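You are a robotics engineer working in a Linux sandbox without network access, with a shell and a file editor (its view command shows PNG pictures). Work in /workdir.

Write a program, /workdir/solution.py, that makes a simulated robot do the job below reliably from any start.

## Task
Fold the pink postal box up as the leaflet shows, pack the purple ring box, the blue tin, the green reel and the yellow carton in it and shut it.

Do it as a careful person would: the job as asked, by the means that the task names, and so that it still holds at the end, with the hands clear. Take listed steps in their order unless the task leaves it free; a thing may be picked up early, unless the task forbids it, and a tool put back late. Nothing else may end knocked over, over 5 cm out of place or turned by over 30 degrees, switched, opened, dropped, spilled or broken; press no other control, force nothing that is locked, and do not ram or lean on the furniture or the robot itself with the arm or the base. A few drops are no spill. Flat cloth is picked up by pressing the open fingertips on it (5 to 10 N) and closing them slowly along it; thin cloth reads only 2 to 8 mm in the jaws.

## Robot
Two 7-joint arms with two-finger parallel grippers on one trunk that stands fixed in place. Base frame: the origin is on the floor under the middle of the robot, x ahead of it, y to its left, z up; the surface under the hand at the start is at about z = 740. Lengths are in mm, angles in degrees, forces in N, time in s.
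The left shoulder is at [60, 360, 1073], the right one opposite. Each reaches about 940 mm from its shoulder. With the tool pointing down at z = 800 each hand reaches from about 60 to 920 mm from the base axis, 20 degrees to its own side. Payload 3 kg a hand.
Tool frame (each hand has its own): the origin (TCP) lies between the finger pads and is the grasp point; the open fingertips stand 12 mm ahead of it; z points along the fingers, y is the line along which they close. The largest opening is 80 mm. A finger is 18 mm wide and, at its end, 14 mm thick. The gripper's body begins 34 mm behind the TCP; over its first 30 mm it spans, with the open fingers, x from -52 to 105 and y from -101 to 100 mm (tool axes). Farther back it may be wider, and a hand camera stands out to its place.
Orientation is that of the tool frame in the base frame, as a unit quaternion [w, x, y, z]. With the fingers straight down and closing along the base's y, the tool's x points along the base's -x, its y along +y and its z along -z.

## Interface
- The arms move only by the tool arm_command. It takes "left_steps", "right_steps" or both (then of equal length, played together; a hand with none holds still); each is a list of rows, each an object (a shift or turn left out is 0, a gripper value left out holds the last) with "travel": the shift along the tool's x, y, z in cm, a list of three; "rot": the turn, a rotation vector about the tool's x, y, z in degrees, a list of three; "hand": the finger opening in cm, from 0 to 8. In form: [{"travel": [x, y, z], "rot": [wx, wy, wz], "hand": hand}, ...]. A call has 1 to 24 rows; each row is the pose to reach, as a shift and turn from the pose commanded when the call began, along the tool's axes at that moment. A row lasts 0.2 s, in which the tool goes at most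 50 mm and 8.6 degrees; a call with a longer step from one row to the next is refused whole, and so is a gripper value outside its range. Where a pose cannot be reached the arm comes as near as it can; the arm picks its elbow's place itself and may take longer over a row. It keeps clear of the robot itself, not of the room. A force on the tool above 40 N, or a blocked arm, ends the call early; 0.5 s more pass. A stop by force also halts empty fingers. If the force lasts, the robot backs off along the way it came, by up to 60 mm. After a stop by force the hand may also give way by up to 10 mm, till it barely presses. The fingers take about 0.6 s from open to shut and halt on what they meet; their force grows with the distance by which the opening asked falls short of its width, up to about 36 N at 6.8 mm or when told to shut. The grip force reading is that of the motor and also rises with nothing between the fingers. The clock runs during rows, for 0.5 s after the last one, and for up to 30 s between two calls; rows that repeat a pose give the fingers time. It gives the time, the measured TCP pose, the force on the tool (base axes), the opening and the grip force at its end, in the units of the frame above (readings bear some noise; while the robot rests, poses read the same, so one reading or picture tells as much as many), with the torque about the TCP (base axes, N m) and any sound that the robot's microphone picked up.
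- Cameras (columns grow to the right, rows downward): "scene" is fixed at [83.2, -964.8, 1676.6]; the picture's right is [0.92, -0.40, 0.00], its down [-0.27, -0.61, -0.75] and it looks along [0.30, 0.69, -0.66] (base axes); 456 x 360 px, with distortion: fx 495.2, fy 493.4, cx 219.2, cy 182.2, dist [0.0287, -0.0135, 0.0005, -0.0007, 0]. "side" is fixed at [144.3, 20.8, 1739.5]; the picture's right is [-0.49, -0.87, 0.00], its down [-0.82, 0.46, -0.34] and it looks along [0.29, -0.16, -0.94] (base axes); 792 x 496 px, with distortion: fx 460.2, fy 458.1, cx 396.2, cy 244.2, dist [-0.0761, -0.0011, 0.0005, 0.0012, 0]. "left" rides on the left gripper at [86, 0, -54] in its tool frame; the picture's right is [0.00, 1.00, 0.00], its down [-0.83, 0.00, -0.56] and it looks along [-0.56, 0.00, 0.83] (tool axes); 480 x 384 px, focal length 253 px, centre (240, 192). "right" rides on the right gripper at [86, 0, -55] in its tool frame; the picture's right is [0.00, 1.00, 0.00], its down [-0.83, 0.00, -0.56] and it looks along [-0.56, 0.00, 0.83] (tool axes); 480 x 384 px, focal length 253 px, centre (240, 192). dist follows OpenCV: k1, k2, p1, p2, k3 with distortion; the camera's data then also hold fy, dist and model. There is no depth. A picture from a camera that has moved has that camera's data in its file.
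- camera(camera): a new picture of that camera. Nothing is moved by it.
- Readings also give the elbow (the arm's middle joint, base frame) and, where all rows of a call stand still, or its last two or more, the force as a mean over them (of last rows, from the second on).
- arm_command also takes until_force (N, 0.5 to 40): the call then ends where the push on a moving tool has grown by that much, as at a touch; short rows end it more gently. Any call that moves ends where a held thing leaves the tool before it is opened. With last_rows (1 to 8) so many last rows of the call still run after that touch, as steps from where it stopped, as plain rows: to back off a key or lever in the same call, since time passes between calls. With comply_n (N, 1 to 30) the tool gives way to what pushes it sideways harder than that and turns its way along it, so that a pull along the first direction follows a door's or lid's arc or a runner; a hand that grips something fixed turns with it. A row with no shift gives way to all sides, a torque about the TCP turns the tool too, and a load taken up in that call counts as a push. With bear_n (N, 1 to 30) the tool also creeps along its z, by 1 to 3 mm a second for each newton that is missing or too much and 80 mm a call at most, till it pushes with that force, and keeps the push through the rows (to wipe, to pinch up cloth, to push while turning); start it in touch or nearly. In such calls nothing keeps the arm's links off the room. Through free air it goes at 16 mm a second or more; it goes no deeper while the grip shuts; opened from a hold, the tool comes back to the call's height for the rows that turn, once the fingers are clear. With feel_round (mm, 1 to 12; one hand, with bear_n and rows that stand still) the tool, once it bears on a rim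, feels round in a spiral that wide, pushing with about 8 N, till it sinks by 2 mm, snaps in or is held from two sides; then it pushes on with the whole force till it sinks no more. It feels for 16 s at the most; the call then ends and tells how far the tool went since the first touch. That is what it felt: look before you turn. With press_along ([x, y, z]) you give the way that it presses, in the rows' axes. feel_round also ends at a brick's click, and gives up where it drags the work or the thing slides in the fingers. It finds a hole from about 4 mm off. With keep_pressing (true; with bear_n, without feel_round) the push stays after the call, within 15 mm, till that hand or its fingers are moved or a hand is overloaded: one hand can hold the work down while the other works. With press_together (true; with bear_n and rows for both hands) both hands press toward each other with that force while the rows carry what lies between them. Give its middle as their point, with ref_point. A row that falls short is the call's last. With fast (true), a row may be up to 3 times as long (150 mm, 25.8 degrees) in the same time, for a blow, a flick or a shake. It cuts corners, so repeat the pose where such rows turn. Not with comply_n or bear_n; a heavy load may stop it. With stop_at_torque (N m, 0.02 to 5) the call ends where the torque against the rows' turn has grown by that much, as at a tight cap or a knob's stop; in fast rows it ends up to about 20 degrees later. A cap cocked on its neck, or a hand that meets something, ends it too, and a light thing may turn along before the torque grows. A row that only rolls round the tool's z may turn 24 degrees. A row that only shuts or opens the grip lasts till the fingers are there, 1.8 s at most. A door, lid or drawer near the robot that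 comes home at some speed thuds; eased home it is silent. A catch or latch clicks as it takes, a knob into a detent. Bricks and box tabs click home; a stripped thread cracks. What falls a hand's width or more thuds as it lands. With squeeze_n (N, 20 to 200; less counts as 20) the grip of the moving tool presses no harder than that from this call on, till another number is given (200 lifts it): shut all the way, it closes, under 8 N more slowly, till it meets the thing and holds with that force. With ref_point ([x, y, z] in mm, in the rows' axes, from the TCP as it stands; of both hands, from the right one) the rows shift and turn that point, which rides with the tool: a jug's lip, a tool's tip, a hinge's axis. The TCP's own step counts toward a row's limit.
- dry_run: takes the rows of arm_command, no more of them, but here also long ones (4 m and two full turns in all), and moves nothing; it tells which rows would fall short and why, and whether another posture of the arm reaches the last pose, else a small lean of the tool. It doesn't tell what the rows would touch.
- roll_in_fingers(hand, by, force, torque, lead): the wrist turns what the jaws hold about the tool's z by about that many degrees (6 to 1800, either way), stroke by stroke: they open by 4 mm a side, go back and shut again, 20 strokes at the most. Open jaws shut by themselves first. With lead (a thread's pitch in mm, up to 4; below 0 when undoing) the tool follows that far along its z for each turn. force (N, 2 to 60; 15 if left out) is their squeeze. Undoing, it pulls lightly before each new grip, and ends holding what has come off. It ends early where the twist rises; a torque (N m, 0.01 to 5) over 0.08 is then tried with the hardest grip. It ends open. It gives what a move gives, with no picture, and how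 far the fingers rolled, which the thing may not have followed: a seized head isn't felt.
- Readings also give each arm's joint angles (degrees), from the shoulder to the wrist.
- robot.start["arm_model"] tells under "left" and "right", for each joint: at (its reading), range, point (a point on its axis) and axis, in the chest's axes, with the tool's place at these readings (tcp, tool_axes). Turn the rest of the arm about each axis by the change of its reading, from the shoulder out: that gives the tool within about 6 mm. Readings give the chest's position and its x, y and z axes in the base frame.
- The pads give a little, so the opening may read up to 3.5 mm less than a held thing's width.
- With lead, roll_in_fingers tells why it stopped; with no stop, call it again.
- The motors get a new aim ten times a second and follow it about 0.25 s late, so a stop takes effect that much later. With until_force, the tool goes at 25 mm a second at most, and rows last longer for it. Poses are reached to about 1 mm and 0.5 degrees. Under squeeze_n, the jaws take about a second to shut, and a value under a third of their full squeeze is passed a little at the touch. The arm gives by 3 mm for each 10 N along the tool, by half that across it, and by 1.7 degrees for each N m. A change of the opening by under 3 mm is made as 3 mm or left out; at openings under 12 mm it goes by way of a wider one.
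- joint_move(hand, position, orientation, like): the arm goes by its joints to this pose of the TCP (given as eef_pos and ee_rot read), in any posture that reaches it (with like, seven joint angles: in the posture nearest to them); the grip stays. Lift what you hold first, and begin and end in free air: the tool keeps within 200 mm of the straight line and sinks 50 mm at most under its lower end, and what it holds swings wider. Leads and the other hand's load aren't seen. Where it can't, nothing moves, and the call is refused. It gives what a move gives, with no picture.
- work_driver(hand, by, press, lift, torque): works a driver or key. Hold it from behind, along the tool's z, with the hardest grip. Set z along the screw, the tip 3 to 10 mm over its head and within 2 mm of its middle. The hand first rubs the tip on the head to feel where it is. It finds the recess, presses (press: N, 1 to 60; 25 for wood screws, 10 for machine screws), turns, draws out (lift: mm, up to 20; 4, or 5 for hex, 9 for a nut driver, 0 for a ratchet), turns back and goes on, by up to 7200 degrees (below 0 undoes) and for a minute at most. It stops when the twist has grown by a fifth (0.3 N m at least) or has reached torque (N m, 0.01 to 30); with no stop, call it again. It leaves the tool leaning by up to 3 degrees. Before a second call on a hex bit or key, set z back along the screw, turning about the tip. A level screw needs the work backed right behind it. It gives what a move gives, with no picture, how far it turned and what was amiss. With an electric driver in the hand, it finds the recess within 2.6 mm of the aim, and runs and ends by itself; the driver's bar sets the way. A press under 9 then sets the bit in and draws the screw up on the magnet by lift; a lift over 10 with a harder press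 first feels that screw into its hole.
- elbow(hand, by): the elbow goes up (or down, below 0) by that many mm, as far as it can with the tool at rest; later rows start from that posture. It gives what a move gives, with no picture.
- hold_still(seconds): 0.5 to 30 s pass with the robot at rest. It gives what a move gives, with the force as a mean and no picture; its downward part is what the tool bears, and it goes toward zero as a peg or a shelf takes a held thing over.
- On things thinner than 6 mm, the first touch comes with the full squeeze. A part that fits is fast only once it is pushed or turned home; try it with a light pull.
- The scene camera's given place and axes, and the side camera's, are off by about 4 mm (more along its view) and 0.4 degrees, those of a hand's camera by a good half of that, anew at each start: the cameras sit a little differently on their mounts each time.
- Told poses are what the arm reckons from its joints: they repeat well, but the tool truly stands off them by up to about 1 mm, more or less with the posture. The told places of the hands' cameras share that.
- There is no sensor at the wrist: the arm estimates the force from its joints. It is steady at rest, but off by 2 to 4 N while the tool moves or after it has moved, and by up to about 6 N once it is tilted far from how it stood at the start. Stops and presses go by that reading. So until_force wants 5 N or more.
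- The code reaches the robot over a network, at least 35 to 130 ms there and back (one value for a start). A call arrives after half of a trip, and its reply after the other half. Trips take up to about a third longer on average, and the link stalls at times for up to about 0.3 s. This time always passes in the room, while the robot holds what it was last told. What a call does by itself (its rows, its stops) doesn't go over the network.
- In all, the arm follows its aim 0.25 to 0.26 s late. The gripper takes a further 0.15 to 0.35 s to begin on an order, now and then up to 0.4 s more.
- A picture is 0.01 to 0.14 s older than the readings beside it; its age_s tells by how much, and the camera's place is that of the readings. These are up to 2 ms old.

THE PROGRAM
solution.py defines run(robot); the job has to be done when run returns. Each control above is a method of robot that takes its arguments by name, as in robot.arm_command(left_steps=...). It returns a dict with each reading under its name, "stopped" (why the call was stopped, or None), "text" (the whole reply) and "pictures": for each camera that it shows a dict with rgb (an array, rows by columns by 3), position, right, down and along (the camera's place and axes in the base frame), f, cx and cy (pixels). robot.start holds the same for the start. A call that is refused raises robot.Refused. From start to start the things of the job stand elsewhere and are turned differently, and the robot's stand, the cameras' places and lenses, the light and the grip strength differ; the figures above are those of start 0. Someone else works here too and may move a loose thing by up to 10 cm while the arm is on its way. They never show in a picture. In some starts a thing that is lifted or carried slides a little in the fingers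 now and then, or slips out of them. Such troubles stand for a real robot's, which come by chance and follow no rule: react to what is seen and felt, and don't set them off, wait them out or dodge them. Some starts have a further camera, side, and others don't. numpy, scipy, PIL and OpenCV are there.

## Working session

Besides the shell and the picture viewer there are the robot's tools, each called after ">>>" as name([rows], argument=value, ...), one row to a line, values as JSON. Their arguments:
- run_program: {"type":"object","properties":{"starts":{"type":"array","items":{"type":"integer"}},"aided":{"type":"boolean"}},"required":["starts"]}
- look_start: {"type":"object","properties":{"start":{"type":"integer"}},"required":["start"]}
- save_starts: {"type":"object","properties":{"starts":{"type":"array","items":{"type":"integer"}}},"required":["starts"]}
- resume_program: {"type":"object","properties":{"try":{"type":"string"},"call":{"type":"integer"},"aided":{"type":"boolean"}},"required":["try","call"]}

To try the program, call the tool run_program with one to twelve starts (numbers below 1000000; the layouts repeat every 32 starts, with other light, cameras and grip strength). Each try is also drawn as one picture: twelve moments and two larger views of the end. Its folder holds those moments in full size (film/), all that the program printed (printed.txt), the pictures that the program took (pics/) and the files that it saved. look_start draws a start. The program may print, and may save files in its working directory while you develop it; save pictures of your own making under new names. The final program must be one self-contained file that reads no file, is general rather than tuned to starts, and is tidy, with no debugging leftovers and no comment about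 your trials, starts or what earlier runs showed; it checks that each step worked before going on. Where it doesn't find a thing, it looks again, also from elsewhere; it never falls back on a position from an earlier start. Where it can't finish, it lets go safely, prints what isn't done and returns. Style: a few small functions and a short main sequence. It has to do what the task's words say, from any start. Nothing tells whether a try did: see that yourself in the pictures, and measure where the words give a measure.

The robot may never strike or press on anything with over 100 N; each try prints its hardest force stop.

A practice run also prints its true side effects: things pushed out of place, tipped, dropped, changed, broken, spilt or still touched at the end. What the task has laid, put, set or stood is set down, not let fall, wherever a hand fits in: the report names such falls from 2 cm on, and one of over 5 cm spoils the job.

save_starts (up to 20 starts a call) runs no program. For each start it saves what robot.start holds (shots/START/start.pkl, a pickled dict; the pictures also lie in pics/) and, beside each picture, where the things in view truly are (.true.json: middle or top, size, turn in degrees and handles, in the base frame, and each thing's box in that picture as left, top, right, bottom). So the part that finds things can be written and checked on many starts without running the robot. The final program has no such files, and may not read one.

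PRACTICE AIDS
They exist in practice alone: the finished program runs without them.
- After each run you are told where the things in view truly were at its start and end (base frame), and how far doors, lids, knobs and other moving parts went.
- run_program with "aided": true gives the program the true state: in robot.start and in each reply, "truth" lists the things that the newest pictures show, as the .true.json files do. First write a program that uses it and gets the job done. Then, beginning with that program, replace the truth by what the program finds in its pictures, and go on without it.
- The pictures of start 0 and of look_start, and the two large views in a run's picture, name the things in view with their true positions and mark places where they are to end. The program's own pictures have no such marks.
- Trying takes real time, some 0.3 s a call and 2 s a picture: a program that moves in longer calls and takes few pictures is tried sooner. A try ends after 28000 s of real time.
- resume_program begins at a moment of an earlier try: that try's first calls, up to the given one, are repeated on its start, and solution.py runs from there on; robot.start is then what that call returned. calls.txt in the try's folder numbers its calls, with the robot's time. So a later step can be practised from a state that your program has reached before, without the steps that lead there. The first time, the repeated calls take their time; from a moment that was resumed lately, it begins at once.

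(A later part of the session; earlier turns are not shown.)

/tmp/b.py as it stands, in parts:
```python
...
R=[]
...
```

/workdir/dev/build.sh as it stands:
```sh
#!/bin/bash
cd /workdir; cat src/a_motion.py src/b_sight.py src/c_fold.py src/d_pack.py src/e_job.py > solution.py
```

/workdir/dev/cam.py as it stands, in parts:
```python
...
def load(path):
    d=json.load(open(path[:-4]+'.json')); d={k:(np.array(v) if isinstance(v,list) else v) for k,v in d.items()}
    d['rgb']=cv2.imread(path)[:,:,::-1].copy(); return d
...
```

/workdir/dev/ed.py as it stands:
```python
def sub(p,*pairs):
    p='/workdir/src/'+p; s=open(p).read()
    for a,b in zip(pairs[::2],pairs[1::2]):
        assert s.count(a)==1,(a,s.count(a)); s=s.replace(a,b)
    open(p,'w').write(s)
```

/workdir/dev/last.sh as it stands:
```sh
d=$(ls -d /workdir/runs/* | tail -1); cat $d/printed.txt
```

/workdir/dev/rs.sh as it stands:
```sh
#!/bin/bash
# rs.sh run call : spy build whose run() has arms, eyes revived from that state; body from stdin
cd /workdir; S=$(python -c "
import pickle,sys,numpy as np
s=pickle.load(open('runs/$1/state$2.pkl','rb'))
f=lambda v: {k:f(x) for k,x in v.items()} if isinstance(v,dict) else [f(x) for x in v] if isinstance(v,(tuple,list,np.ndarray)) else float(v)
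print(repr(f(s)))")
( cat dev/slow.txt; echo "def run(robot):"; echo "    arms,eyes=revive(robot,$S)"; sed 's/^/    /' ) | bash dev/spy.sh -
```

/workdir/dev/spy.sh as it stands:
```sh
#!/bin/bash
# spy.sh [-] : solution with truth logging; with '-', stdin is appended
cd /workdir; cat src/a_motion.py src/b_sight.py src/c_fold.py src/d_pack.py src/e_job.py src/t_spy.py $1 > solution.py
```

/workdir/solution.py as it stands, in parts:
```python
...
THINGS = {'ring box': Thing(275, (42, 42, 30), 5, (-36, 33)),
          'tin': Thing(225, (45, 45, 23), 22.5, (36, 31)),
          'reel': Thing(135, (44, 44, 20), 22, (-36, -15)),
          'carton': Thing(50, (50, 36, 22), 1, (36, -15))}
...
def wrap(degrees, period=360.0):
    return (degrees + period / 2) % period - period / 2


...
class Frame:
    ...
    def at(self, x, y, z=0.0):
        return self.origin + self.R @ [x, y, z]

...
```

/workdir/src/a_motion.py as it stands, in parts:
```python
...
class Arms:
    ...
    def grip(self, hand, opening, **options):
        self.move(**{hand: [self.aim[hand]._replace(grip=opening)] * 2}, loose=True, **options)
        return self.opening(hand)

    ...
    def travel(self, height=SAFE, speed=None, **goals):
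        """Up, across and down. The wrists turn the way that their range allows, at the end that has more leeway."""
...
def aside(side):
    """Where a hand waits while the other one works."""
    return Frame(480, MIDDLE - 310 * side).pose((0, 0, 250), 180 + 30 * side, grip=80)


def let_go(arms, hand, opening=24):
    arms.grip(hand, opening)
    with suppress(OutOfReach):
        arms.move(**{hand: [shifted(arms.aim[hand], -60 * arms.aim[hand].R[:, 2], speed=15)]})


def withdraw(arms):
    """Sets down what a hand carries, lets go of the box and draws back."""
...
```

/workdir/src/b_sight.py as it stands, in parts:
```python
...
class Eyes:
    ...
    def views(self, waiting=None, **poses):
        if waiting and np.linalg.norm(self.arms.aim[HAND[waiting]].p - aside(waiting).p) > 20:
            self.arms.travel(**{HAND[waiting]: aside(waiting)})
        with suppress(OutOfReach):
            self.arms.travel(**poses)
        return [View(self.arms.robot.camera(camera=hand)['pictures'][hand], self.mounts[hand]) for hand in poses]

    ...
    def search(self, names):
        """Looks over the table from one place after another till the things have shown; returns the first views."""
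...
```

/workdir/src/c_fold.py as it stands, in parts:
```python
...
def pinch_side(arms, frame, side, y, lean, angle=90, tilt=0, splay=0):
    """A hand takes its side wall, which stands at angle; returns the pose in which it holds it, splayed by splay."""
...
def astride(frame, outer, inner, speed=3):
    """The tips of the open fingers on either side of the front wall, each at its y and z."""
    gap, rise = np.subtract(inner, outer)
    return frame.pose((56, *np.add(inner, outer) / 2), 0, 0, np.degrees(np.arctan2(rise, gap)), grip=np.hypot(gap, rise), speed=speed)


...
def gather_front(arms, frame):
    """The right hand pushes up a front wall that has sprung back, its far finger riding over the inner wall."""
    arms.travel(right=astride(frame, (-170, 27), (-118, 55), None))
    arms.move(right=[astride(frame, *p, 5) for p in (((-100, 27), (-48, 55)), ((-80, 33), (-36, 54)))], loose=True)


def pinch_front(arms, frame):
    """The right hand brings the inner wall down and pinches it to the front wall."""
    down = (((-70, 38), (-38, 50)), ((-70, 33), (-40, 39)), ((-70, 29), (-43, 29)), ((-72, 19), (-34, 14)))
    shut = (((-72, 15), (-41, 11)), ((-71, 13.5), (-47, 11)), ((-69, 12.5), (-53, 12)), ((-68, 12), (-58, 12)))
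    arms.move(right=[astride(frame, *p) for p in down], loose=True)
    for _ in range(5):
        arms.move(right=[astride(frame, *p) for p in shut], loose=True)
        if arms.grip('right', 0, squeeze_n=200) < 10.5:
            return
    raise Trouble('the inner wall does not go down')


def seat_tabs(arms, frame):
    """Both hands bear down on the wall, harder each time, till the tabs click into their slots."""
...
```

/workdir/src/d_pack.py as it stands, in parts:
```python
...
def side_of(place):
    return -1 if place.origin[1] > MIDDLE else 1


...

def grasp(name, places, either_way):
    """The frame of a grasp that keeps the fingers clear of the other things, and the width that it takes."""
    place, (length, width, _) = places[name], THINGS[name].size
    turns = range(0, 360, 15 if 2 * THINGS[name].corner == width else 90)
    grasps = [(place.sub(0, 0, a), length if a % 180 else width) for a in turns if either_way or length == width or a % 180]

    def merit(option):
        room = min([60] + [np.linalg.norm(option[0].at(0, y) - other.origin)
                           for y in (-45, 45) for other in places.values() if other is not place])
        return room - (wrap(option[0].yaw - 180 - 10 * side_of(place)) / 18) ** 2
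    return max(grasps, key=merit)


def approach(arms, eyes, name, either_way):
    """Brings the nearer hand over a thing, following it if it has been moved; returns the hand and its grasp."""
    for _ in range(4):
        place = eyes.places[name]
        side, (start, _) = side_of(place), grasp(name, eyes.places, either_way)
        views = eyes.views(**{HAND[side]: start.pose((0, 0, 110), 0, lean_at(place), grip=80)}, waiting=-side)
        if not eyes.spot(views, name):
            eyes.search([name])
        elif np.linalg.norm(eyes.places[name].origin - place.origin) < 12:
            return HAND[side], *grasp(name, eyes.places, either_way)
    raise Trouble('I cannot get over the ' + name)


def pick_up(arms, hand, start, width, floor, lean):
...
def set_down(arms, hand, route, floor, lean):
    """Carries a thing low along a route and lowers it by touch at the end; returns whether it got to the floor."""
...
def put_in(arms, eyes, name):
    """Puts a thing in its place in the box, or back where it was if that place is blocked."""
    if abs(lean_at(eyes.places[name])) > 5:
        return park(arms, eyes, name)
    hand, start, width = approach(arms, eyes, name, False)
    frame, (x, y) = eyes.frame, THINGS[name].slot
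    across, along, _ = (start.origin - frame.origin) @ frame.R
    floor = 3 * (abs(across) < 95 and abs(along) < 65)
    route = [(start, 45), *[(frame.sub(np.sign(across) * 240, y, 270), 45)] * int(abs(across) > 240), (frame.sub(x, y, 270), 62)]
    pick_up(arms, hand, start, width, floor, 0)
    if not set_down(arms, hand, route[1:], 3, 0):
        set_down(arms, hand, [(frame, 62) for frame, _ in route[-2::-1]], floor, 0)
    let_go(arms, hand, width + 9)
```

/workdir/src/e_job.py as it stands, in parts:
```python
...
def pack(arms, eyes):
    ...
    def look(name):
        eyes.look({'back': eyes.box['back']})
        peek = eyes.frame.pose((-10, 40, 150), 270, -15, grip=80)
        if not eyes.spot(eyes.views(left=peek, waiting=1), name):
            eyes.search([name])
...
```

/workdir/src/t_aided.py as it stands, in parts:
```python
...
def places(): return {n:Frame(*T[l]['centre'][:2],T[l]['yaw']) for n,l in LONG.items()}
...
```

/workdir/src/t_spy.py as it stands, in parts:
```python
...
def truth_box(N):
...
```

>>> resume_program(try="093_start28", call=163, aided=true)

```text
start 28: the program ran to its end; ended at 466 s after 23 calls; force stops 2, the hardest at 58 N; side effects: postal front is still touched; postal inner is still touched; postal left side is still touched; picture: runs/107_start28/film.png
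truly, at the start (base frame, mm): pink postal box middle [513.0, 78.0, 741.0], turned -89.0 degrees; purple ring box middle [757.0, 338.0, 755.0], turned -99.0 degrees; pink postal box inside top [514.0, 78.0, 743.0], turned -89.0 degrees; blue tin middle [436.0, 341.0, 751.0], turned -50.0 degrees; green reel middle [679.0, -207.0, 750.0], turned -158.0 degrees; yellow carton middle [491.0, -124.0, 751.0], turned -118.0 degrees; pink postal box left side middle [512.0, 196.0, 741.0], turned to 0.0 degrees (shut 90.0, open 0.0); pink postal box left back ear middle [599.0, 197.0, 741.0], turned to 0.0 degrees (shut 90.0, open 0.0); pink postal box left front ear middle [421.0, 195.0, 741.0], turned to -0.0 degrees (shut 90.0, open 0.0); pink postal box left lid wing middle [686.0, 188.0, 741.0], turned to 0.0 degrees (shut 90.0, open 0.0); pink postal box back wall middle [601.0, 79.0, 741.0], turned to -0.0 degrees (shut 90.0, open 0.0); pink postal box front wall middle [424.0, 77.0, 741.0], turned to -0.0 degrees (shut 90.0, open 0.0); pink postal box right back ear middle [601.0, -39.0, 741.0], turned to 0.0 degrees (shut 90.0, open 0.0); pink postal box wall top middle [400.0, 77.0, 741.0], turned to -0.0 degrees (shut 90.0, open 0.0); pink postal box right side middle [514.0, -40.0, 741.0], turned to 0.0 degrees (shut 90.0, open 0.0); pink postal box lid middle [684.0, 80.0, 741.0], turned to -0.0 degrees (shut 90.0, open 0.0)
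truly, at the end (base frame, mm): pink postal box middle [556.0, -43.0, 742.0], turned -84.0 degrees; purple ring box middle [757.0, 338.0, 755.0], turned -99.0 degrees; pink postal box inside top [558.0, -42.0, 743.0], turned -84.0 degrees; blue tin middle [436.0, 341.0, 751.0], turned -50.0 degrees; green reel middle [648.0, -424.0, 750.0], turned -171.0 degrees; yellow carton middle [499.0, -424.0, 751.0], turned -90.0 degrees; pink postal box left side middle [545.0, 54.0, 763.0], turned to 89.4 degrees (shut 90.0, open 0.0); pink postal box right front ear middle [505.0, -118.0, 763.0], turned to 99.6 degrees (shut 90.0, open 0.0); pink postal box left back ear middle [612.0, 37.0, 763.0], turned to 86.4 degrees (shut 90.0, open 0.0); pink postal box wall top middle [490.0, -50.0, 784.0], turned to 93.6 degrees (shut 90.0, open 0.0); pink postal box inner wall middle [514.0, -47.0, 782.0], turned to 7.6 degrees (shut 90.0, open 0.0); pink postal box front wall middle [488.0, -50.0, 763.0], turned to 86.0 degrees (shut 90.0, open 0.0); pink postal box right side middle [566.0, -138.0, 763.0], turned to 90.7 degrees (shut 90.0, open 0.0); pink postal box left front ear middle [485.0, 20.0, 763.0], turned to 89.3 degrees (shut 90.0, open 0.0); pink postal box back wall middle [644.0, -33.0, 742.0], turned to -0.0 degrees (shut 90.0, open 0.0); pink postal box right back ear middle [628.0, -107.0, 763.0], turned to 87.1 degrees (shut 90.0, open 0.0)
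truly, parts that move: pink postal box left side turns from 90 (shut) to 0 (open) degrees: 0 at the start, 0 to 131.1 on the way, 89.4 at the end; pink postal box left back ear turns from 90 (shut) to 0 (open) degrees: 0 at the start, 0 to 149.7 on the way, 86.4 at the end; pink postal box left front ear turns from 90 (shut) to 0 (open) degrees: -0 at the start, -0 to 151.6 on the way, 89.3 at the end; pink postal box left lid wing turns from 90 (shut) to 0 (open) degrees: 0 at the start, 0 to 0.1 on the way, 0.1 at the end; pink postal box back wall turns from 90 (shut) to 0 (open) degrees: -0 at the start, -0.1 to 0.8 on the way, -0 at the end; pink postal box front wall turns from 90 (shut) to 0 (open) degrees: -0 at the start, -0 to 90.9 on the way, 86 at the end; pink postal box right back ear turns from 90 (shut) to 0 (open) degrees: 0 at the start, 0 to 151 on the way, 87.1 at the end; pink postal box wall top turns from 90 (shut) to 0 (open) degrees: -0 at the start, -0 to 94.6 on the way, 93.6 at the end
5/18 R 55 -124 51 o59 F 0 0 1 | f55 t56 i1 ear 87 86 d 2 2 1  
10/18 R 56 -99 51 o59 F -1 0 0 | f75 t62 i2 ear 88 86 d 2 2 1  
15/18 R 56 -75 52 o49 F -1 0 4 | f86 t68 i3 ear 89 101 d 2 2 1  
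18/18 R 56 -63 54 o49 F -3 -1 2 | f90 t69 i4 ear 90 107 d 3 3 1  
5/13 R 55 -56 51 o31 F -1 2 8 | f85 t94 i8 ear 89 104 d 2 3 1  
 #21 stopped in row 5 (right hand): the force on the tool passed its limit at 58 N 
10/13 R 55 -52 54 o37 F 0 2 5 | f86 t93 i7 ear 89 99 d 2 3 1  
stopped in row 5 (right hand): the force on the tool passed its limit at 58 N (the readings are from after the stop); the commanded pose is now the measured one
```

```bash
cd /workdir
bash dev/rs.sh 093_start28 147 < dev/front.txt
```

```text
(no output)
```

>>> resume_program(try="093_start28", call=147, aided=true)

```text
start 28: the program ran to its end; ended at 445 s after 63 calls; force stops 0; side effects: postal front is still touched; postal inner is still touched; postal left side is still touched; picture: runs/108_start28/film.png
truly, at the start (base frame, mm): pink postal box middle [513.0, 78.0, 741.0], turned -89.0 degrees; purple ring box middle [757.0, 338.0, 755.0], turned -99.0 degrees; pink postal box inside top [514.0, 78.0, 743.0], turned -89.0 degrees; blue tin middle [436.0, 341.0, 751.0], turned -50.0 degrees; green reel middle [679.0, -207.0, 750.0], turned -158.0 degrees; yellow carton middle [491.0, -124.0, 751.0], turned -118.0 degrees; pink postal box left side middle [512.0, 196.0, 741.0], turned to 0.0 degrees (shut 90.0, open 0.0); pink postal box left back ear middle [599.0, 197.0, 741.0], turned to 0.0 degrees (shut 90.0, open 0.0); pink postal box left front ear middle [421.0, 195.0, 741.0], turned to -0.0 degrees (shut 90.0, open 0.0); pink postal box left lid wing middle [686.0, 188.0, 741.0], turned to 0.0 degrees (shut 90.0, open 0.0); pink postal box back wall middle [601.0, 79.0, 741.0], turned to -0.0 degrees (shut 90.0, open 0.0); pink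 postal box front wall middle [424.0, 77.0, 741.0], turned to -0.0 degrees (shut 90.0, open 0.0); pink postal box right back ear middle [601.0, -39.0, 741.0], turned to 0.0 degrees (shut 90.0, open 0.0); pink postal box wall top middle [400.0, 77.0, 741.0], turned to -0.0 degrees (shut 90.0, open 0.0); pink postal box right side middle [514.0, -40.0, 741.0], turned to 0.0 degrees (shut 90.0, open 0.0); pink postal box lid middle [684.0, 80.0, 741.0], turned to -0.0 degrees (shut 90.0, open 0.0)
truly, at the end (base frame, mm): pink postal box middle [536.0, -39.0, 742.0], turned -89.0 degrees; purple ring box middle [757.0, 338.0, 755.0], turned -99.0 degrees; pink postal box inside top [537.0, -39.0, 743.0], turned -89.0 degrees; blue tin middle [436.0, 341.0, 751.0], turned -50.0 degrees; green reel middle [648.0, -424.0, 750.0], turned -171.0 degrees; yellow carton middle [499.0, -424.0, 751.0], turned -90.0 degrees; pink postal box right front ear middle [474.0, -110.0, 764.0], turned to 89.6 degrees (shut 90.0, open 0.0); pink postal box left side middle [534.0, 57.0, 763.0], turned to 90.0 degrees (shut 90.0, open 0.0); pink postal box left back ear middle [599.0, 34.0, 763.0], turned to 86.5 degrees (shut 90.0, open 0.0); pink postal box inner wall middle [475.0, -40.0, 766.0], turned to 109.5 degrees (shut 90.0, open 0.0); pink postal box front wall middle [469.0, -40.0, 763.0], turned to 89.9 degrees (shut 90.0, open 0.0); pink postal box wall top middle [472.0, -40.0, 786.0], turned to 70.7 degrees (shut 90.0, open 0.0); pink postal box right side middle [538.0, -136.0, 763.0], turned to 88.2 degrees (shut 90.0, open 0.0); pink postal box left front ear middle [471.0, 29.0, 763.0], turned to 89.6 degrees (shut 90.0, open 0.0); pink postal box back wall middle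 [624.0, -37.0, 742.0], turned to -0.0 degrees (shut 90.0, open 0.0); pink postal box right back ear middle [601.0, -111.0, 764.0], turned to 87.2 degrees (shut 90.0, open 0.0)
truly, parts that move: pink postal box left side turns from 90 (shut) to 0 (open) degrees: 0 at the start, 0 to 131.1 on the way, 90 at the end; pink postal box left back ear turns from 90 (shut) to 0 (open) degrees: 0 at the start, 0 to 149.7 on the way, 86.5 at the end; pink postal box left front ear turns from 90 (shut) to 0 (open) degrees: -0 at the start, -0 to 151.6 on the way, 89.6 at the end; pink postal box left lid wing turns from 90 (shut) to 0 (open) degrees: 0 at the start, 0 to 0.1 on the way, 0.1 at the end; pink postal box back wall turns from 90 (shut) to 0 (open) degrees: -0 at the start, -0.1 to 0.1 on the way, -0 at the end; pink postal box front wall turns from 90 (shut) to 0 (open) degrees: -0 at the start, -0 to 91.5 on the way, 89.9 at the end; pink postal box right back ear turns from 90 (shut) to 0 (open) degrees: 0 at the start, 0 to 151 on the way, 87.2 at the end; pink postal box wall top turns from 90 (shut) to 0 (open) degrees: -0 at the start, -0 to 98.4 on the way, 70.7 at the end
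4/40 R 55 -199 24 o44 F 0 1 0 | f16 t1 i1 ear 86 85 d -0 1 0  
8/40 R 55 -188 38 o43 F 0 0 -1 | f20 t1 i1 ear 86 85 d 0 1 0  
12/40 R 55 -177 56 o43 F 1 -1 -1 | f30 t4 i3 ear 86 85 d 0 2 0  
16/40 R 55 -162 74 o43 F 1 -2 -1 | f40 t7 i6 ear 86 85 d -0 2 0  
20/40 R 55 -144 86 o43 F 1 -2 0 | f54 t7 i6 ear 87 85 d -0 3 1  
24/40 R 55 -123 93 o43 F 1 -2 0 | f68 t7 i6 ear 88 85 d -0 3 1  
28/40 R 55 -102 97 o43 F -1 -1 -1 | f82 t7 i6 ear 89 87 d 1 3 1  
32/40 R 56 -80 94 o43 F 0 -2 0 | f91 t13 i10 ear 99 92 d 1 5 2  
36/40 R 55 -63 84 o43 F 1 -3 2 | f91 t36 i13 ear 110 98 d 1 6 2  
40/40 R 55 -55 66 o43 F 1 1 5 | f91 t65 i13 ear 107 106 d 1 5 2  
4/7 R 54 -64 65 o61 F -2 2 3 | f89 t71 i11 ear 89 102 d 1 2 1  
7/7 R 55 -66 58 o61 F -1 1 4 | f89 t69 i8 ear 89 101 d 1 2 1  
4/15 R 55 -57 57 o35 F 1 0 3 | f85 t76 i8 ear 89 98 d 1 2 1  
8/15 R 55 -55 49 o27 F -1 2 7 | f87 t96 i12 ear 89 96 d 1 2 1  
12/15 R 55 -53 40 o38 F -1 1 7 | f90 t98 i29 ear 90 92 d 1 2 1  
15/15 R 55 -49 32 o38 F -2 2 5 | f90 t98 i38 ear 90 91 d 1 2 1  
4/5 R 55 -59 27 o20 F -1 3 5 | f90 t87 i71 ear 90 90 d -0 -1 -1  
5/5 R 55 -61 27 o16 F 0 3 4 | f89 t75 i91 ear 89 90 d -0 -1 -0  
2/2 R 55 -62 27 o9 F 1 -2 8 | f89 t70 i109 ear 89 89 d -0 1 0
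```

```bash
cd /workdir && python - <<'E'
import sys
sys.path.insert(0,'dev')
from ed import sub
sub('c_fold.py','''    """The right hand brings the inner wall down and pinches it to the front wall."""
''','''    """The right hand pinches the inner wall down. Where it lands on an ear, easing off lets the ear slip under it."""
''','''    arms.move(right=[astride(frame, *p) for p in down], loose=True)
    for _ in range(5):
        arms.move(right=[astride(frame, *p) for p in shut], loose=True)
        if arms.grip('right', 0, squeeze_n=200) < 10.5:
            return
''','''    blocked = True
    for _ in range(8):
        blocked = arms.move(right=[astride(frame, *p) for p in down * blocked + shut], loose=True, until_force=22)
        if not blocked and arms.grip('right', 0, squeeze_n=200) < 10.5:
            return
''')
E
cat > dev/gather.txt <<'E'
frame=eyes.frame
arms.travel(right=aside(1))
held = pinch_side(arms, frame, -1, 25, 15, eyes.box['left side'])
mv=arms.move
def move(**k):
    r=mv(**k); rr=arms.reply; arms.robot.camera(camera='right'); arms.robot.camera(camera='left'); t=truth_box(T)
    print(r,(np.array(rr['right_eef_pos'])-frame.origin)@frame.R,rr['right_opening'],[round(t[k]) for k in ('front','top','inner','left front ear','right front ear')],re.findall(r'row \d+',rr['stopped'] or ''))
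    return r
try:
    gather_front(arms, frame)
    arms.move=move
    pinch_front(arms, frame)
    del arms.move
    let_go(arms,'left'); seat_tabs(arms,frame); print('clicks',arms.clicks)
    eyes.look({'front': 90, 'top': 85, 'inner': 95, 'left side': 89, 'right side': 89})
except Trouble as t: print(t)
E
bash dev/rs.sh 093_start28 163 < dev/gather.txt
```

```text
(no output)
```

>>> resume_program(try="093_start28", call=163, aided=true)

```text
start 28: the program ran to its end; ended at 495 s after 28 calls; force stops 0; side effects: none; picture: runs/109_start28/film.png
truly, at the start (base frame, mm): pink postal box middle [513.0, 78.0, 741.0], turned -89.0 degrees; purple ring box middle [757.0, 338.0, 755.0], turned -99.0 degrees; pink postal box inside top [514.0, 78.0, 743.0], turned -89.0 degrees; blue tin middle [436.0, 341.0, 751.0], turned -50.0 degrees; green reel middle [679.0, -207.0, 750.0], turned -158.0 degrees; yellow carton middle [491.0, -124.0, 751.0], turned -118.0 degrees; pink postal box left side middle [512.0, 196.0, 741.0], turned to 0.0 degrees (shut 90.0, open 0.0); pink postal box left back ear middle [599.0, 197.0, 741.0], turned to 0.0 degrees (shut 90.0, open 0.0); pink postal box left front ear middle [421.0, 195.0, 741.0], turned to -0.0 degrees (shut 90.0, open 0.0); pink postal box left lid wing middle [686.0, 188.0, 741.0], turned to 0.0 degrees (shut 90.0, open 0.0); pink postal box back wall middle [601.0, 79.0, 741.0], turned to -0.0 degrees (shut 90.0, open 0.0); pink postal box front wall middle [424.0, 77.0, 741.0], turned to -0.0 degrees (shut 90.0, open 0.0); pink postal box right back ear middle [601.0, -39.0, 741.0], turned to 0.0 degrees (shut 90.0, open 0.0); pink postal box wall top middle [400.0,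 77.0, 741.0], turned to -0.0 degrees (shut 90.0, open 0.0); pink postal box right side middle [514.0, -40.0, 741.0], turned to 0.0 degrees (shut 90.0, open 0.0); pink postal box lid middle [684.0, 80.0, 741.0], turned to -0.0 degrees (shut 90.0, open 0.0)
truly, at the end (base frame, mm): pink postal box middle [554.0, -42.0, 742.0], turned -85.0 degrees; purple ring box middle [757.0, 338.0, 755.0], turned -99.0 degrees; pink postal box inside top [556.0, -42.0, 743.0], turned -85.0 degrees; blue tin middle [436.0, 341.0, 751.0], turned -50.0 degrees; green reel middle [648.0, -424.0, 750.0], turned -171.0 degrees; yellow carton middle [499.0, -424.0, 751.0], turned -90.0 degrees; pink postal box right side middle [563.0, -138.0, 763.0], turned to 89.2 degrees (shut 90.0, open 0.0); pink postal box right back ear middle [625.0, -108.0, 763.0], turned to 87.0 degrees (shut 90.0, open 0.0); pink postal box left back ear middle [612.0, 36.0, 763.0], turned to 86.4 degrees (shut 90.0, open 0.0); pink postal box left side middle [546.0, 54.0, 763.0], turned to 89.8 degrees (shut 90.0, open 0.0); pink postal box right front ear middle [497.0, -117.0, 763.0], turned to 89.5 degrees (shut 90.0, open 0.0); pink postal box wall top middle [491.0, -48.0, 785.0], turned to 90.3 degrees (shut 90.0, open 0.0); pink postal box left front ear middle [485.0, 21.0, 763.0], turned to 89.5 degrees (shut 90.0, open 0.0); pink postal box left lid wing middle [718.0, 81.0, 742.0], turned to 0.1 degrees (shut 90.0, open 0.0); pink postal box inner wall middle [495.0, -47.0, 763.0], turned to 88.7 degrees (shut 90.0, open 0.0); pink postal box front wall middle [488.0, -48.0, 763.0], turned to 89.3 degrees (shut 90.0, open 0.0)
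truly, parts that move: pink postal box left side turns from 90 (shut) to 0 (open) degrees: 0 at the start, 0 to 89.9 on the way, 89.8 at the end; pink postal box left back ear turns from 90 (shut) to 0 (open) degrees: 0 at the start, 0 to 86.5 on the way, 86.4 at the end; pink postal box left front ear turns from 90 (shut) to 0 (open) degrees: -0 at the start, -0 to 90.1 on the way, 89.5 at the end; pink postal box left lid wing turns from 90 (shut) to 0 (open) degrees: 0 at the start, 0 to 0.1 on the way, 0.1 at the end; pink postal box back wall turns from 90 (shut) to 0 (open) degrees: -0 at the start, -0 to 0.1 on the way, -0 at the end; pink postal box front wall turns from 90 (shut) to 0 (open) degrees: -0 at the start, -0 to 90.6 on the way, 89.3 at the end; pink postal box right back ear turns from 90 (shut) to 0 (open) degrees: 0 at the start, 0 to 87.1 on the way, 87 at the end; pink postal box wall top turns from 90 (shut) to 0 (open) degrees: -0 at the start, -0 to 91.3 on the way, 90.3 at the end
True [ 54.9 -54.6  52.3] 38.6 [91, 91, 7, 90, 105] ['row 9']
False [ 55.8 -61.2  25.6] 15.6 [90, 75, 93, 90, 91] []
False [ 55.7 -62.4  25.6] 9.1 [90, 71, 110, 90, 90] []
clicks 2
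```

```bash
cd /workdir
bash dev/rs.sh 093_start20 187 < dev/gather.txt
```

```text
(no output)
```

>>> resume_program(try="093_start20", call=187, aided=true)

```text
start 20: the program ran to its end; ended at 528 s after 29 calls; force stops 0; side effects: none; picture: runs/110_start20/film.png
truly, at the start (base frame, mm): pink postal box middle [607.0, -99.0, 741.0], turned -95.0 degrees; purple ring box middle [691.0, 208.0, 755.0], turned 66.0 degrees; pink postal box inside top [608.0, -100.0, 743.0], turned -95.0 degrees; blue tin middle [736.0, 125.0, 751.0], turned -72.0 degrees; green reel middle [616.0, -460.0, 750.0], turned 57.0 degrees; yellow carton middle [706.0, -287.0, 751.0], turned -171.0 degrees; pink postal box right front ear middle [506.0, -209.0, 741.0], turned to -0.0 degrees (shut 90.0, open 0.0); pink postal box right side middle [596.0, -217.0, 741.0], turned to 0.0 degrees (shut 90.0, open 0.0); pink postal box front wall middle [519.0, -92.0, 741.0], turned to -0.0 degrees (shut 90.0, open 0.0); pink postal box right back ear middle [684.0, -224.0, 741.0], turned to 0.0 degrees (shut 90.0, open 0.0); pink postal box wall top middle [494.0, -90.0, 741.0], turned to -0.0 degrees (shut 90.0, open 0.0); pink postal box inner wall middle [469.0, -88.0, 741.0], turned to 0.0 degrees (shut 90.0, open 0.0); pink postal box left side middle [617.0, 18.0, 741.0], turned to 0.0 degrees (shut 90.0, open 0.0); pink postal box left back ear middle [704.0, 11.0, 741.0], turned to 0.0 degrees (shut 90.0, open 0.0); pink postal box left front ear middle [527.0, 26.0, 741.0], turned to -0.0 degrees (shut 90.0, open 0.0); pink postal box back wall middle [694.0, -107.0, 741.0], turned to -0.0 degrees (shut 90.0, open 0.0)
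truly, at the end (base frame, mm): pink postal box middle [575.0, -74.0, 742.0], turned -85.0 degrees; purple ring box middle [665.0, 345.0, 755.0], turned 90.0 degrees; pink postal box inside top [577.0, -74.0, 743.0], turned -85.0 degrees; blue tin middle [513.0, 344.0, 751.0], turned -58.0 degrees; green reel middle [616.0, -460.0, 750.0], turned 57.0 degrees; yellow carton middle [468.0, -423.0, 751.0], turned -90.0 degrees; pink postal box right side middle [583.0, -171.0, 763.0], turned to 89.1 degrees (shut 90.0, open 0.0); pink postal box right back ear middle [645.0, -141.0, 763.0], turned to 87.8 degrees (shut 90.0, open 0.0); pink postal box left side middle [568.0, 22.0, 763.0], turned to 89.7 degrees (shut 90.0, open 0.0); pink postal box left back ear middle [634.0, 3.0, 763.0], turned to 87.5 degrees (shut 90.0, open 0.0); pink postal box right front ear middle [518.0, -149.0, 763.0], turned to 89.5 degrees (shut 90.0, open 0.0); pink postal box wall top middle [512.0, -79.0, 785.0], turned to 88.9 degrees (shut 90.0, open 0.0); pink postal box left front ear middle [507.0, -10.0, 763.0], turned to 89.5 degrees (shut 90.0, open 0.0); pink postal box left lid wing middle [740.0, 47.0, 742.0], turned to 0.5 degrees (shut 90.0, open 0.0); pink postal box inner wall middle [516.0, -79.0, 764.0], turned to 90.1 degrees (shut 90.0, open 0.0); pink postal box front wall middle [509.0, -79.0, 763.0], turned to 89.3 degrees (shut 90.0, open 0.0)
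truly, parts that move: pink postal box right front ear turns from 90 (shut) to 0 (open) degrees: -0 at the start, -0 to 151.3 on the way, 89.5 at the end; pink postal box right side turns from 90 (shut) to 0 (open) degrees: 0 at the start, 0 to 131.3 on the way, 89.1 at the end; pink postal box front wall turns from 90 (shut) to 0 (open) degrees: -0 at the start, -0 to 91.7 on the way, 89.3 at the end; pink postal box right back ear turns from 90 (shut) to 0 (open) degrees: 0 at the start, 0 to 152.7 on the way, 87.8 at the end; pink postal box wall top turns from 90 (shut) to 0 (open) degrees: -0 at the start, -0 to 96.2 on the way, 88.9 at the end; pink postal box inner wall turns from 90 (shut) to 0 (open) degrees: 0 at the start, 0 to 104.5 on the way, 90.1 at the end; pink postal box left side turns from 90 (shut) to 0 (open) degrees: 0 at the start, 0 to 133.4 on the way, 89.7 at the end; pink postal box left back ear turns from 90 (shut) to 0 (open) degrees: 0 at the start, 0 to 151.7 on the way, 87.5 at the end
True [ 55.7 -56.1  53. ] 27.3 [85, 50, 66, 89, 108] ['row 8']
 #10 stopped in row 18 (right hand): the held thing left the tool
False [ 55.8 -62.5  24.1] 10.6 [90, 75, 104, 90, 90] []
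False [ 55.8 -62.6  24.1] 9.5 [90, 76, 104, 90, 90] []
clicks 2
```

```bash
cd /workdir
python - <<'E'
import sys
sys.path.insert(0,'dev')
from ed import sub
sub('d_pack.py','''def grasp(name, places, either_way):
    """The frame of a grasp that keeps the fingers clear of the other things, and the width that it takes."""
    place, (length, width, _) = places[name], THINGS[name].size
''','''def beyond_walls(frame, point):
    """How far a point lies outside the box's walls; below 0 it is inside."""
    return max(abs((point - frame.origin) @ frame.R)[:2] - (96.5, 66.5))


def grasp(eyes, name, either_way):
    """The frame of a grasp that keeps the fingers clear of walls and other things, and the width that it takes."""
    place, (length, width, _) = eyes.places[name], THINGS[name].size
    others = [other.origin for other in eyes.places.values() if other is not place]
    outside = np.sign(beyond_walls(eyes.frame, place.origin))
''','''        room = min([60] + [np.linalg.norm(option[0].at(0, y) - other.origin)
                           for y in (-45, 45) for other in places.values() if other is not place])
        return room - (wrap(option[0].yaw - 180 - 10 * side_of(place)) / 18) ** 2
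''','''        fingers = [option[0].at(0, y) for y in (-45, 45)]
        room = [np.linalg.norm(finger - other) for finger in fingers for other in others]
        room += [45 + 2 * outside * beyond_walls(eyes.frame, finger) for finger in fingers]
        return min(60, *room) - (wrap(option[0].yaw - 180 - 10 * side_of(place)) / 18) ** 2
''',"side_of(place), grasp(name, eyes.places, either_way)","side_of(place), grasp(eyes, name, either_way)",
"*grasp(name, eyes.places, either_way)","*grasp(eyes, name, either_way)",
'''    across, along, _ = (start.origin - frame.origin) @ frame.R
    floor = 3 * (abs(across) < 95 and abs(along) < 65)
''','''    across, floor = (start.origin - frame.origin) @ frame.R[:, 0], 3 * (beyond_walls(frame, start.origin) < 0)
''')
E
bash dev/build.sh; awk 'length>120{print FILENAME": "FNR": "length}' solution.py | wc -l; python -m pyflakes solution.py 2>&1 | head; python -m pycodestyle --version; grep -n "pack" runs/105_start13/log.txt runs/105_start29/log.txt
```

```text
30
python3.13: No module named pyflakes
runs/105_start13/log.txt:23:#290 520 -40 -91 base1 back35 pack
runs/105_start13/log.txt:24:#308 520 -40 -91 pack
runs/105_start13/log.txt:25:#324 520 -39 -91 pack
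runs/105_start13/log.txt:26:#343 520 -39 -91 pack
runs/105_start13/log.txt:27:#362 520 -40 -91 pack
runs/105_start29/log.txt:20:#287 514 -38 -91 base0 back31 pack
runs/105_start29/log.txt:21:#303 514 -38 -91 pack
runs/105_start29/log.txt:22:#319 514 -38 -91 pack
runs/105_start29/log.txt:23:#338 514 -38 -91 pack
runs/105_start29/log.txt:24:#355 514 -38 -91 pack
python3.13: No module named pycodestyle
```

```bash
cd /workdir && bash dev/rs.sh 105_start29 303 <<'E'
def misplace(name, x, y, yaw, floor):
    hand,start,width=approach(arms,eyes,name,True)
    pick_up(arms,hand,start,width,0,0)
    print(name,hand,set_down(arms,hand,[(eyes.frame.sub(x,y,yaw),62)],floor,0))
    let_go(arms,hand,width+9)
    eyes.places[name]=eyes.frame.sub(x,y)
misplace('tin',68,20,180,3)
misplace('reel',125,-15,180,0)
g=grasp
def gg(*a):
    r=g(*a); print(a[1],round(wrap(r[0].yaw)),end='; '); return r
globals()['grasp']=gg
eyes.box['base']=0
try: pack(arms,eyes)
except Trouble as t: print(t)
E
```

```text
(no output)
```

>>> resume_program(try="105_start29", call=306, aided=true)

```text
start 29: the program crashed; ended at 809 s after 18 calls; force stops 0; side effects: none; picture: runs/111_start29/film.png
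truly, at the start (base frame, mm): pink postal box middle [593.0, -1.0, 741.0], turned -103.0 degrees; purple ring box middle [597.0, 196.0, 755.0], turned 174.0 degrees; pink postal box inside top [595.0, -2.0, 743.0], turned -103.0 degrees; blue tin middle [742.0, 238.0, 751.0], turned 77.0 degrees; green reel middle [536.0, -200.0, 750.0], turned 108.0 degrees; yellow carton middle [724.0, -290.0, 751.0], turned -62.0 degrees; pink postal box left front ear middle [532.0, 134.0, 741.0], turned to -0.0 degrees (shut 90.0, open 0.0); pink postal box left side middle [620.0, 114.0, 741.0], turned to 0.0 degrees (shut 90.0, open 0.0); pink postal box inner wall middle [459.0, 29.0, 741.0], turned to 0.0 degrees (shut 90.0, open 0.0); pink postal box wall top middle [483.0, 24.0, 741.0], turned to -0.0 degrees (shut 90.0, open 0.0); pink postal box front wall middle [507.0, 18.0, 741.0], turned to -0.0 degrees (shut 90.0, open 0.0); pink postal box right side middle [567.0, -117.0, 741.0], turned to 0.0 degrees (shut 90.0, open 0.0); pink postal box right front ear middle [479.0, -96.0, 741.0], turned to -0.0 degrees (shut 90.0, open 0.0); pink postal box right back ear middle [652.0, -136.0, 741.0], turned to 0.0 degrees (shut 90.0, open 0.0); pink postal box left back ear middle [705.0, 94.0, 741.0], turned to 0.0 degrees (shut 90.0, open 0.0); pink postal box right lid wing middle [739.0, -145.0, 741.0], turned to 0.0 degrees (shut 90.0, open 0.0)
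truly, at the end (base frame, mm): pink postal box middle [518.0, -41.0, 741.0], turned -89.0 degrees; purple ring box middle [551.0, -4.0, 758.0], turned -179.0 degrees; pink postal box inside top [519.0, -41.0, 743.0], turned -89.0 degrees; blue tin middle [536.0, -106.0, 754.0], turned 22.0 degrees; green reel middle [499.0, -193.0, 750.0], turned 13.0 degrees; yellow carton middle [698.0, -355.0, 751.0], turned -62.0 degrees; pink postal box right side middle [520.0, -138.0, 763.0], turned to 89.0 degrees (shut 90.0, open 0.0); pink postal box right front ear middle [456.0, -112.0, 763.0], turned to 89.5 degrees (shut 90.0, open 0.0); pink postal box right back ear middle [585.0, -112.0, 763.0], turned to 82.9 degrees (shut 90.0, open 0.0); pink postal box wall top middle [454.0, -42.0, 785.0], turned to 87.0 degrees (shut 90.0, open 0.0); pink postal box inner wall middle [458.0, -42.0, 764.0], turned to 92.0 degrees (shut 90.0, open 0.0); pink postal box front wall middle [451.0, -42.0, 763.0], turned to 89.3 degrees (shut 90.0, open 0.0); pink postal box back wall middle [603.0, -39.0, 753.0], turned to 31.7 degrees (shut 90.0, open 0.0); pink postal box right lid wing middle [669.0, -128.0, 811.0], turned to 93.5 degrees (shut 90.0, open 0.0); pink postal box left front ear middle [453.0, 27.0, 763.0], turned to 89.5 degrees (shut 90.0, open 0.0); pink postal box lid middle [673.0, -37.0, 796.0], turned to -0.1 degrees (shut 90.0, open 0.0)
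truly, parts that move: pink postal box left front ear turns from 90 (shut) to 0 (open) degrees: -0 at the start, -0 to 151.8 on the way, 89.5 at the end; pink postal box left side turns from 90 (shut) to 0 (open) degrees: 0 at the start, 0 to 132.1 on the way, 89.9 at the end; pink postal box inner wall turns from 90 (shut) to 0 (open) degrees: 0 at the start, 0 to 108.6 on the way, 92 at the end; pink postal box wall top turns from 90 (shut) to 0 (open) degrees: -0 at the start, -0 to 97.5 on the way, 87 at the end; pink postal box front wall turns from 90 (shut) to 0 (open) degrees: -0 at the start, -0 to 91.6 on the way, 89.3 at the end; pink postal box right side turns from 90 (shut) to 0 (open) degrees: 0 at the start, 0 to 133.2 on the way, 89 at the end; pink postal box right front ear turns from 90 (shut) to 0 (open) degrees: -0 at the start, -0 to 154.1 on the way, 89.5 at the end; pink postal box right back ear turns from 90 (shut) to 0 (open) degrees: 0 at the start, 0 to 153.3 on the way, 82.9 at the end
tin left True
 #18 stopped in row 3 (right hand): the held thing left the tool
Traceback (most recent call last):
  File "solution.py", line 1168, in run
    misplace('reel',125,-15,180,0)
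    ~~~~~~~~^^^^^^^^^^^^^^^^^^^^^^
  File "solution.py", line 1164, in misplace
    print(name,hand,set_down(arms,hand,[(eyes.frame.sub(x,y,yaw),62)],floor,0))
                    ~~~~~~~~^^^^^^^^^^^^^^^^^^^^^^^^^^^^^^^^^^^^^^^^^^^^^^^^^^
  File "solution.py", line 863, in set_down
    arms.travel(height, 30, **{hand: at(frame, height, 30)})
    ~~~~~~~~~~~^^^^^^^^^^^^^^^^^^^^^^^^^^^^^^^^^^^^^^^^^^^^^
  File "solution.py", line 182, in travel
    self.move(**ways)
    ~~~~~~~~~^^^^^^^^
  File "solution.py", line 146, in move
    raise Trouble(stop)
<run_path>.Trouble: stopped in row 3 (right hand): the held thing left the tool; the commanded pose is now the measured one
```

```bash
cd /workdir && bash dev/rs.sh 105_start29 303 <<'E'
def misplace(name, x, y, yaw, floor):
    for _ in range(3):
        try:
            hand,start,width=approach(arms,eyes,name,True)
            pick_up(arms,hand,start,width,0,0)
            print(name,hand,set_down(arms,hand,[(eyes.frame.sub(x,y,yaw),62)],floor,0))
            let_go(arms,hand,width+9)
            eyes.places[name]=eyes.frame.sub(x,y); return
        except Trouble: withdraw(arms); eyes.search([name])
misplace('tin',68,20,180,3)
misplace('reel',127,-15,180,0)
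g=grasp
def gg(*a):
    r=g(*a); print(a[1],round(wrap(r[0].yaw)),end='; '); return r
globals()['grasp']=gg
eyes.box['base']=0
try: pack(arms,eyes)
except Trouble as t: print(t)
E
```

```text
(no output)
```

>>> resume_program(try="105_start29", call=306, aided=true)

```text
start 29: the program ran to its end; ended at 995 s after 113 calls; force stops 0; side effects: none; picture: runs/112_start29/film.png
truly, at the start (base frame, mm): pink postal box middle [593.0, -1.0, 741.0], turned -103.0 degrees; purple ring box middle [597.0, 196.0, 755.0], turned 174.0 degrees; pink postal box inside top [595.0, -2.0, 743.0], turned -103.0 degrees; blue tin middle [742.0, 238.0, 751.0], turned 77.0 degrees; green reel middle [536.0, -200.0, 750.0], turned 108.0 degrees; yellow carton middle [724.0, -290.0, 751.0], turned -62.0 degrees; pink postal box left front ear middle [532.0, 134.0, 741.0], turned to -0.0 degrees (shut 90.0, open 0.0); pink postal box left side middle [620.0, 114.0, 741.0], turned to 0.0 degrees (shut 90.0, open 0.0); pink postal box inner wall middle [459.0, 29.0, 741.0], turned to 0.0 degrees (shut 90.0, open 0.0); pink postal box wall top middle [483.0, 24.0, 741.0], turned to -0.0 degrees (shut 90.0, open 0.0); pink postal box front wall middle [507.0, 18.0, 741.0], turned to -0.0 degrees (shut 90.0, open 0.0); pink postal box right side middle [567.0, -117.0, 741.0], turned to 0.0 degrees (shut 90.0, open 0.0); pink postal box right front ear middle [479.0, -96.0, 741.0], turned to -0.0 degrees (shut 90.0, open 0.0); pink postal box right back ear middle [652.0, -136.0, 741.0], turned to 0.0 degrees (shut 90.0, open 0.0); pink postal box left back ear middle [705.0, 94.0, 741.0], turned to 0.0 degrees (shut 90.0, open 0.0); pink postal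 box right lid wing middle [739.0, -145.0, 741.0], turned to 0.0 degrees (shut 90.0, open 0.0)
truly, at the end (base frame, mm): pink postal box middle [535.0, -64.0, 741.0], turned -88.0 degrees; purple ring box middle [561.0, -22.0, 758.0], turned 179.0 degrees; pink postal box inside top [536.0, -64.0, 743.0], turned -88.0 degrees; blue tin middle [552.0, -127.0, 754.0], turned 18.0 degrees; green reel middle [501.0, -185.0, 750.0], turned -4.0 degrees; yellow carton middle [698.0, -355.0, 751.0], turned -62.0 degrees; pink postal box lid middle [690.0, -59.0, 797.0], turned to -0.3 degrees (shut 90.0, open 0.0); pink postal box left back ear middle [596.0, 10.0, 763.0], turned to 88.4 degrees (shut 90.0, open 0.0); pink postal box back wall middle [619.0, -61.0, 753.0], turned to 32.0 degrees (shut 90.0, open 0.0); pink postal box left lid wing middle [681.0, 32.0, 812.0], turned to 91.9 degrees (shut 90.0, open 0.0); pink postal box wall top middle [471.0, -66.0, 785.0], turned to 87.0 degrees (shut 90.0, open 0.0); pink postal box right back ear middle [603.0, -134.0, 763.0], turned to 82.8 degrees (shut 90.0, open 0.0); pink postal box lid flap middle [740.0, -57.0, 846.0], turned to 65.4 degrees (shut 90.0, open 0.0); pink postal box left side middle [531.0, 33.0, 763.0], turned to 89.9 degrees (shut 90.0, open 0.0); pink postal box right lid wing middle [687.0, -150.0, 812.0], turned to 93.5 degrees (shut 90.0, open 0.0); pink postal box inner wall middle [475.0, -66.0, 764.0], turned to 92.0 degrees (shut 90.0, open 0.0)
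truly, parts that move: pink postal box left front ear turns from 90 (shut) to 0 (open) degrees: -0 at the start, -0 to -0 on the way, -0 at the end; pink postal box left side turns from 90 (shut) to 0 (open) degrees: 0 at the start, 0 to 89.9 on the way, 89.9 at the end; pink postal box inner wall turns from 90 (shut) to 0 (open) degrees: 0 at the start, 0 to 92 on the way, 92 at the end; pink postal box wall top turns from 90 (shut) to 0 (open) degrees: -0 at the start, -0 to 87 on the way, 87 at the end; pink postal box front wall turns from 90 (shut) to 0 (open) degrees: -0 at the start, -0 to 89.3 on the way, 89.3 at the end; pink postal box right side turns from 90 (shut) to 0 (open) degrees: 0 at the start, 0 to 89 on the way, 88.9 at the end; pink postal box right front ear turns from 90 (shut) to 0 (open) degrees: -0 at the start, -0 to 89.5 on the way, 89.5 at the end; pink postal box right back ear turns from 90 (shut) to 0 (open) degrees: 0 at the start, 0 to 87.8 on the way, 82.8 at the end
tin left True
reel right True
ring box 179;  #25 ring box unseen
ring box 180; ring box -179;  #46 ring box off [1.8 2.5]
tin -121;  #49 tin off [3. 5.]
tin -126; Drawing back: a finger landed on something
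tin -118;  #62 tin off [2.4 5.9]
tin -128; Drawing back: a finger landed on something
tin -119;  #75 tin off [1.4 4.1]
tin -123; Drawing back: a finger landed on something
tin -114; tin -126; Drawing back: a finger landed on something
tin -122;  #103 tin off [2.1 6.1]
tin -132; Drawing back: a finger landed on something
it is not right after 5 tries
```

```bash
cd /workdir && cat dev/pl.py; grep -H "^ #.*left the tool" runs/0[89]*/printed.txt runs/1*/printed.txt | sed 's/printed.txt//; s/runs\///; s/stopped in//; s/: the held.*//' | tr '\n' ' '; ls -d runs/08[89]* runs/09[1-3]* runs/105* | wc -l
```

```text
import pickle,sys
a,b=int(sys.argv[2]),int(sys.argv[3])
for v in pickle.load(open(f'runs/{sys.argv[1]}/views.pkl','rb')):
    if a<=v[1]<=b: print(v[0][-2:],v[1],v[2],{k.split()[1]:[round(x) for x in t['centre'][:2]] for k,t in v[3].items() if k.split()[0] in('purple','blue','green','yellow')},{k:[round(x) for x in p] for k,p in v[4]['places'].items()},v[4]['edge'])
080_start27/: #141  row 23 (right hand) 081_start27/: #8  row 2 (right hand) 081_start27/: #10  row 2 (right hand) 084_start13/: #187  row 8 (left hand) 084_start21/: #178  row 23 (right hand) 089_start1/: #185  row 19 (right hand) 089_start12/: #158  row 23 (right hand) 089_start19/: #378  row 15 (right hand) 089_start25/: #181  row 21 (right hand) 089_start3/: #178  row 19 (right hand) 091_start1/: #182  row 19 (right hand) 091_start1/: #183  row 3 (right hand) 091_start2/: #31  row 12 (left hand) 091_start2/: #172  row 23 (right hand) 091_start2/: #173  row 1 (right hand) 091_start25/: #181  row 19 (right hand) 091_start5/: #344  row 10 (right hand) 091_start6/: #305  row 10 (left hand) 091_start6/: #348  row 5 (right hand) 092_start41/: #163  row 19 (right hand) 092_start41/: #164  row 3 (right hand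) 092_start41/: #165  row 3 (right hand) 092_start41/: #166  row 1 (right hand) 093_start20/: #167  row 19 (right hand) 093_start20/: #180  row 4 (right hand) 093_start24/: #170  row 23 (right hand) 094_start28/: #49  row 3 (right hand) 105_start22/: #319  row 10 (right hand) 105_start22/: #352  row 11 (right hand) 105_start29/: #61  row 8 (right hand) 110_start20/: #10  row 18 (right hand) 111_start29/: #18  row 3 (right hand) 41
```

```bash
cd /workdir && python - <<'E'
import pickle,numpy as np
for run,n in (('089_start19',378),('091_start2',31),('091_start5',344),('091_start6',305),('091_start6',348),('105_start22',319),('105_start22',352),('105_start29',61)):
    L=pickle.load(open(f'runs/{run}/views.pkl','rb')); J=pickle.load(open(f'runs/{run}/joints.pkl','rb'))
    it=lambda v:{k.split()[1]:[round(x) for x in t['centre']] for k,t in v[3].items() if k.split()[0] in('purple','blue','green','yellow')}
    b=[v for v in L if v[1]<n][-1]; a=[v for v in L if v[1]>n][:3]
    after={}
    for v in a[::-1]: after.update(it(v))
    j=[x for x in J if n-1<=x[0]<=n]
    bef=it(b); mv={k:(bef[k],after[k]) for k in bef if k in after and np.linalg.norm(np.subtract(bef[k],after[k]))>5}
    h=2 if np.linalg.norm(np.subtract(j[0][2],j[1][2]))>3 else 5
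    print(run,n,'box',round(b[4]['box']['x']),round(b[4]['box']['y']),mv,'hand',np.round(j[0][h]),np.round(j[1][h]))
E
```

```text
089_start19 378 box 518 -37 {'carton': ([730, -425, 751], [567, -323, 751])} hand [ 729. -425.  757.] [ 500. -283.  798.]
091_start2 31 box 586 -104 {'tin': ([477, 88, 751], [466, 290, 751])} hand [481.  90. 757.] [468. 346. 797.]
091_start5 344 box 474 -39 {'carton': ([497, -424, 751], [480, -373, 751])} hand [ 498. -424.  758.] [ 462. -307.  798.]
091_start6 305 box 513 -36 {'tin': ([756, 346, 751], [551, 111, 751])} hand [542. 203. 796.] [540.  40. 814.]
091_start6 348 box 513 -45 {'reel': ([673, -425, 750], [671, -419, 750])} hand [ 673. -424.  757.] [ 673. -424.  797.]
105_start22 319 box 507 -39 {'reel': ([666, -425, 750], [490, -189, 750])} hand [ 492. -278.  798.] [ 492. -137.  815.]
105_start22 352 box 509 -31 {'carton': ([515, -425, 751], [500, -351, 751])} hand [ 516. -426.  757.] [ 489. -282.  797.]
105_start29 61 box 593 -3 {'carton': ([724, -290, 751], [698, -355, 751])} hand [ 724. -288.  758.] [ 668. -425.  798.]
```

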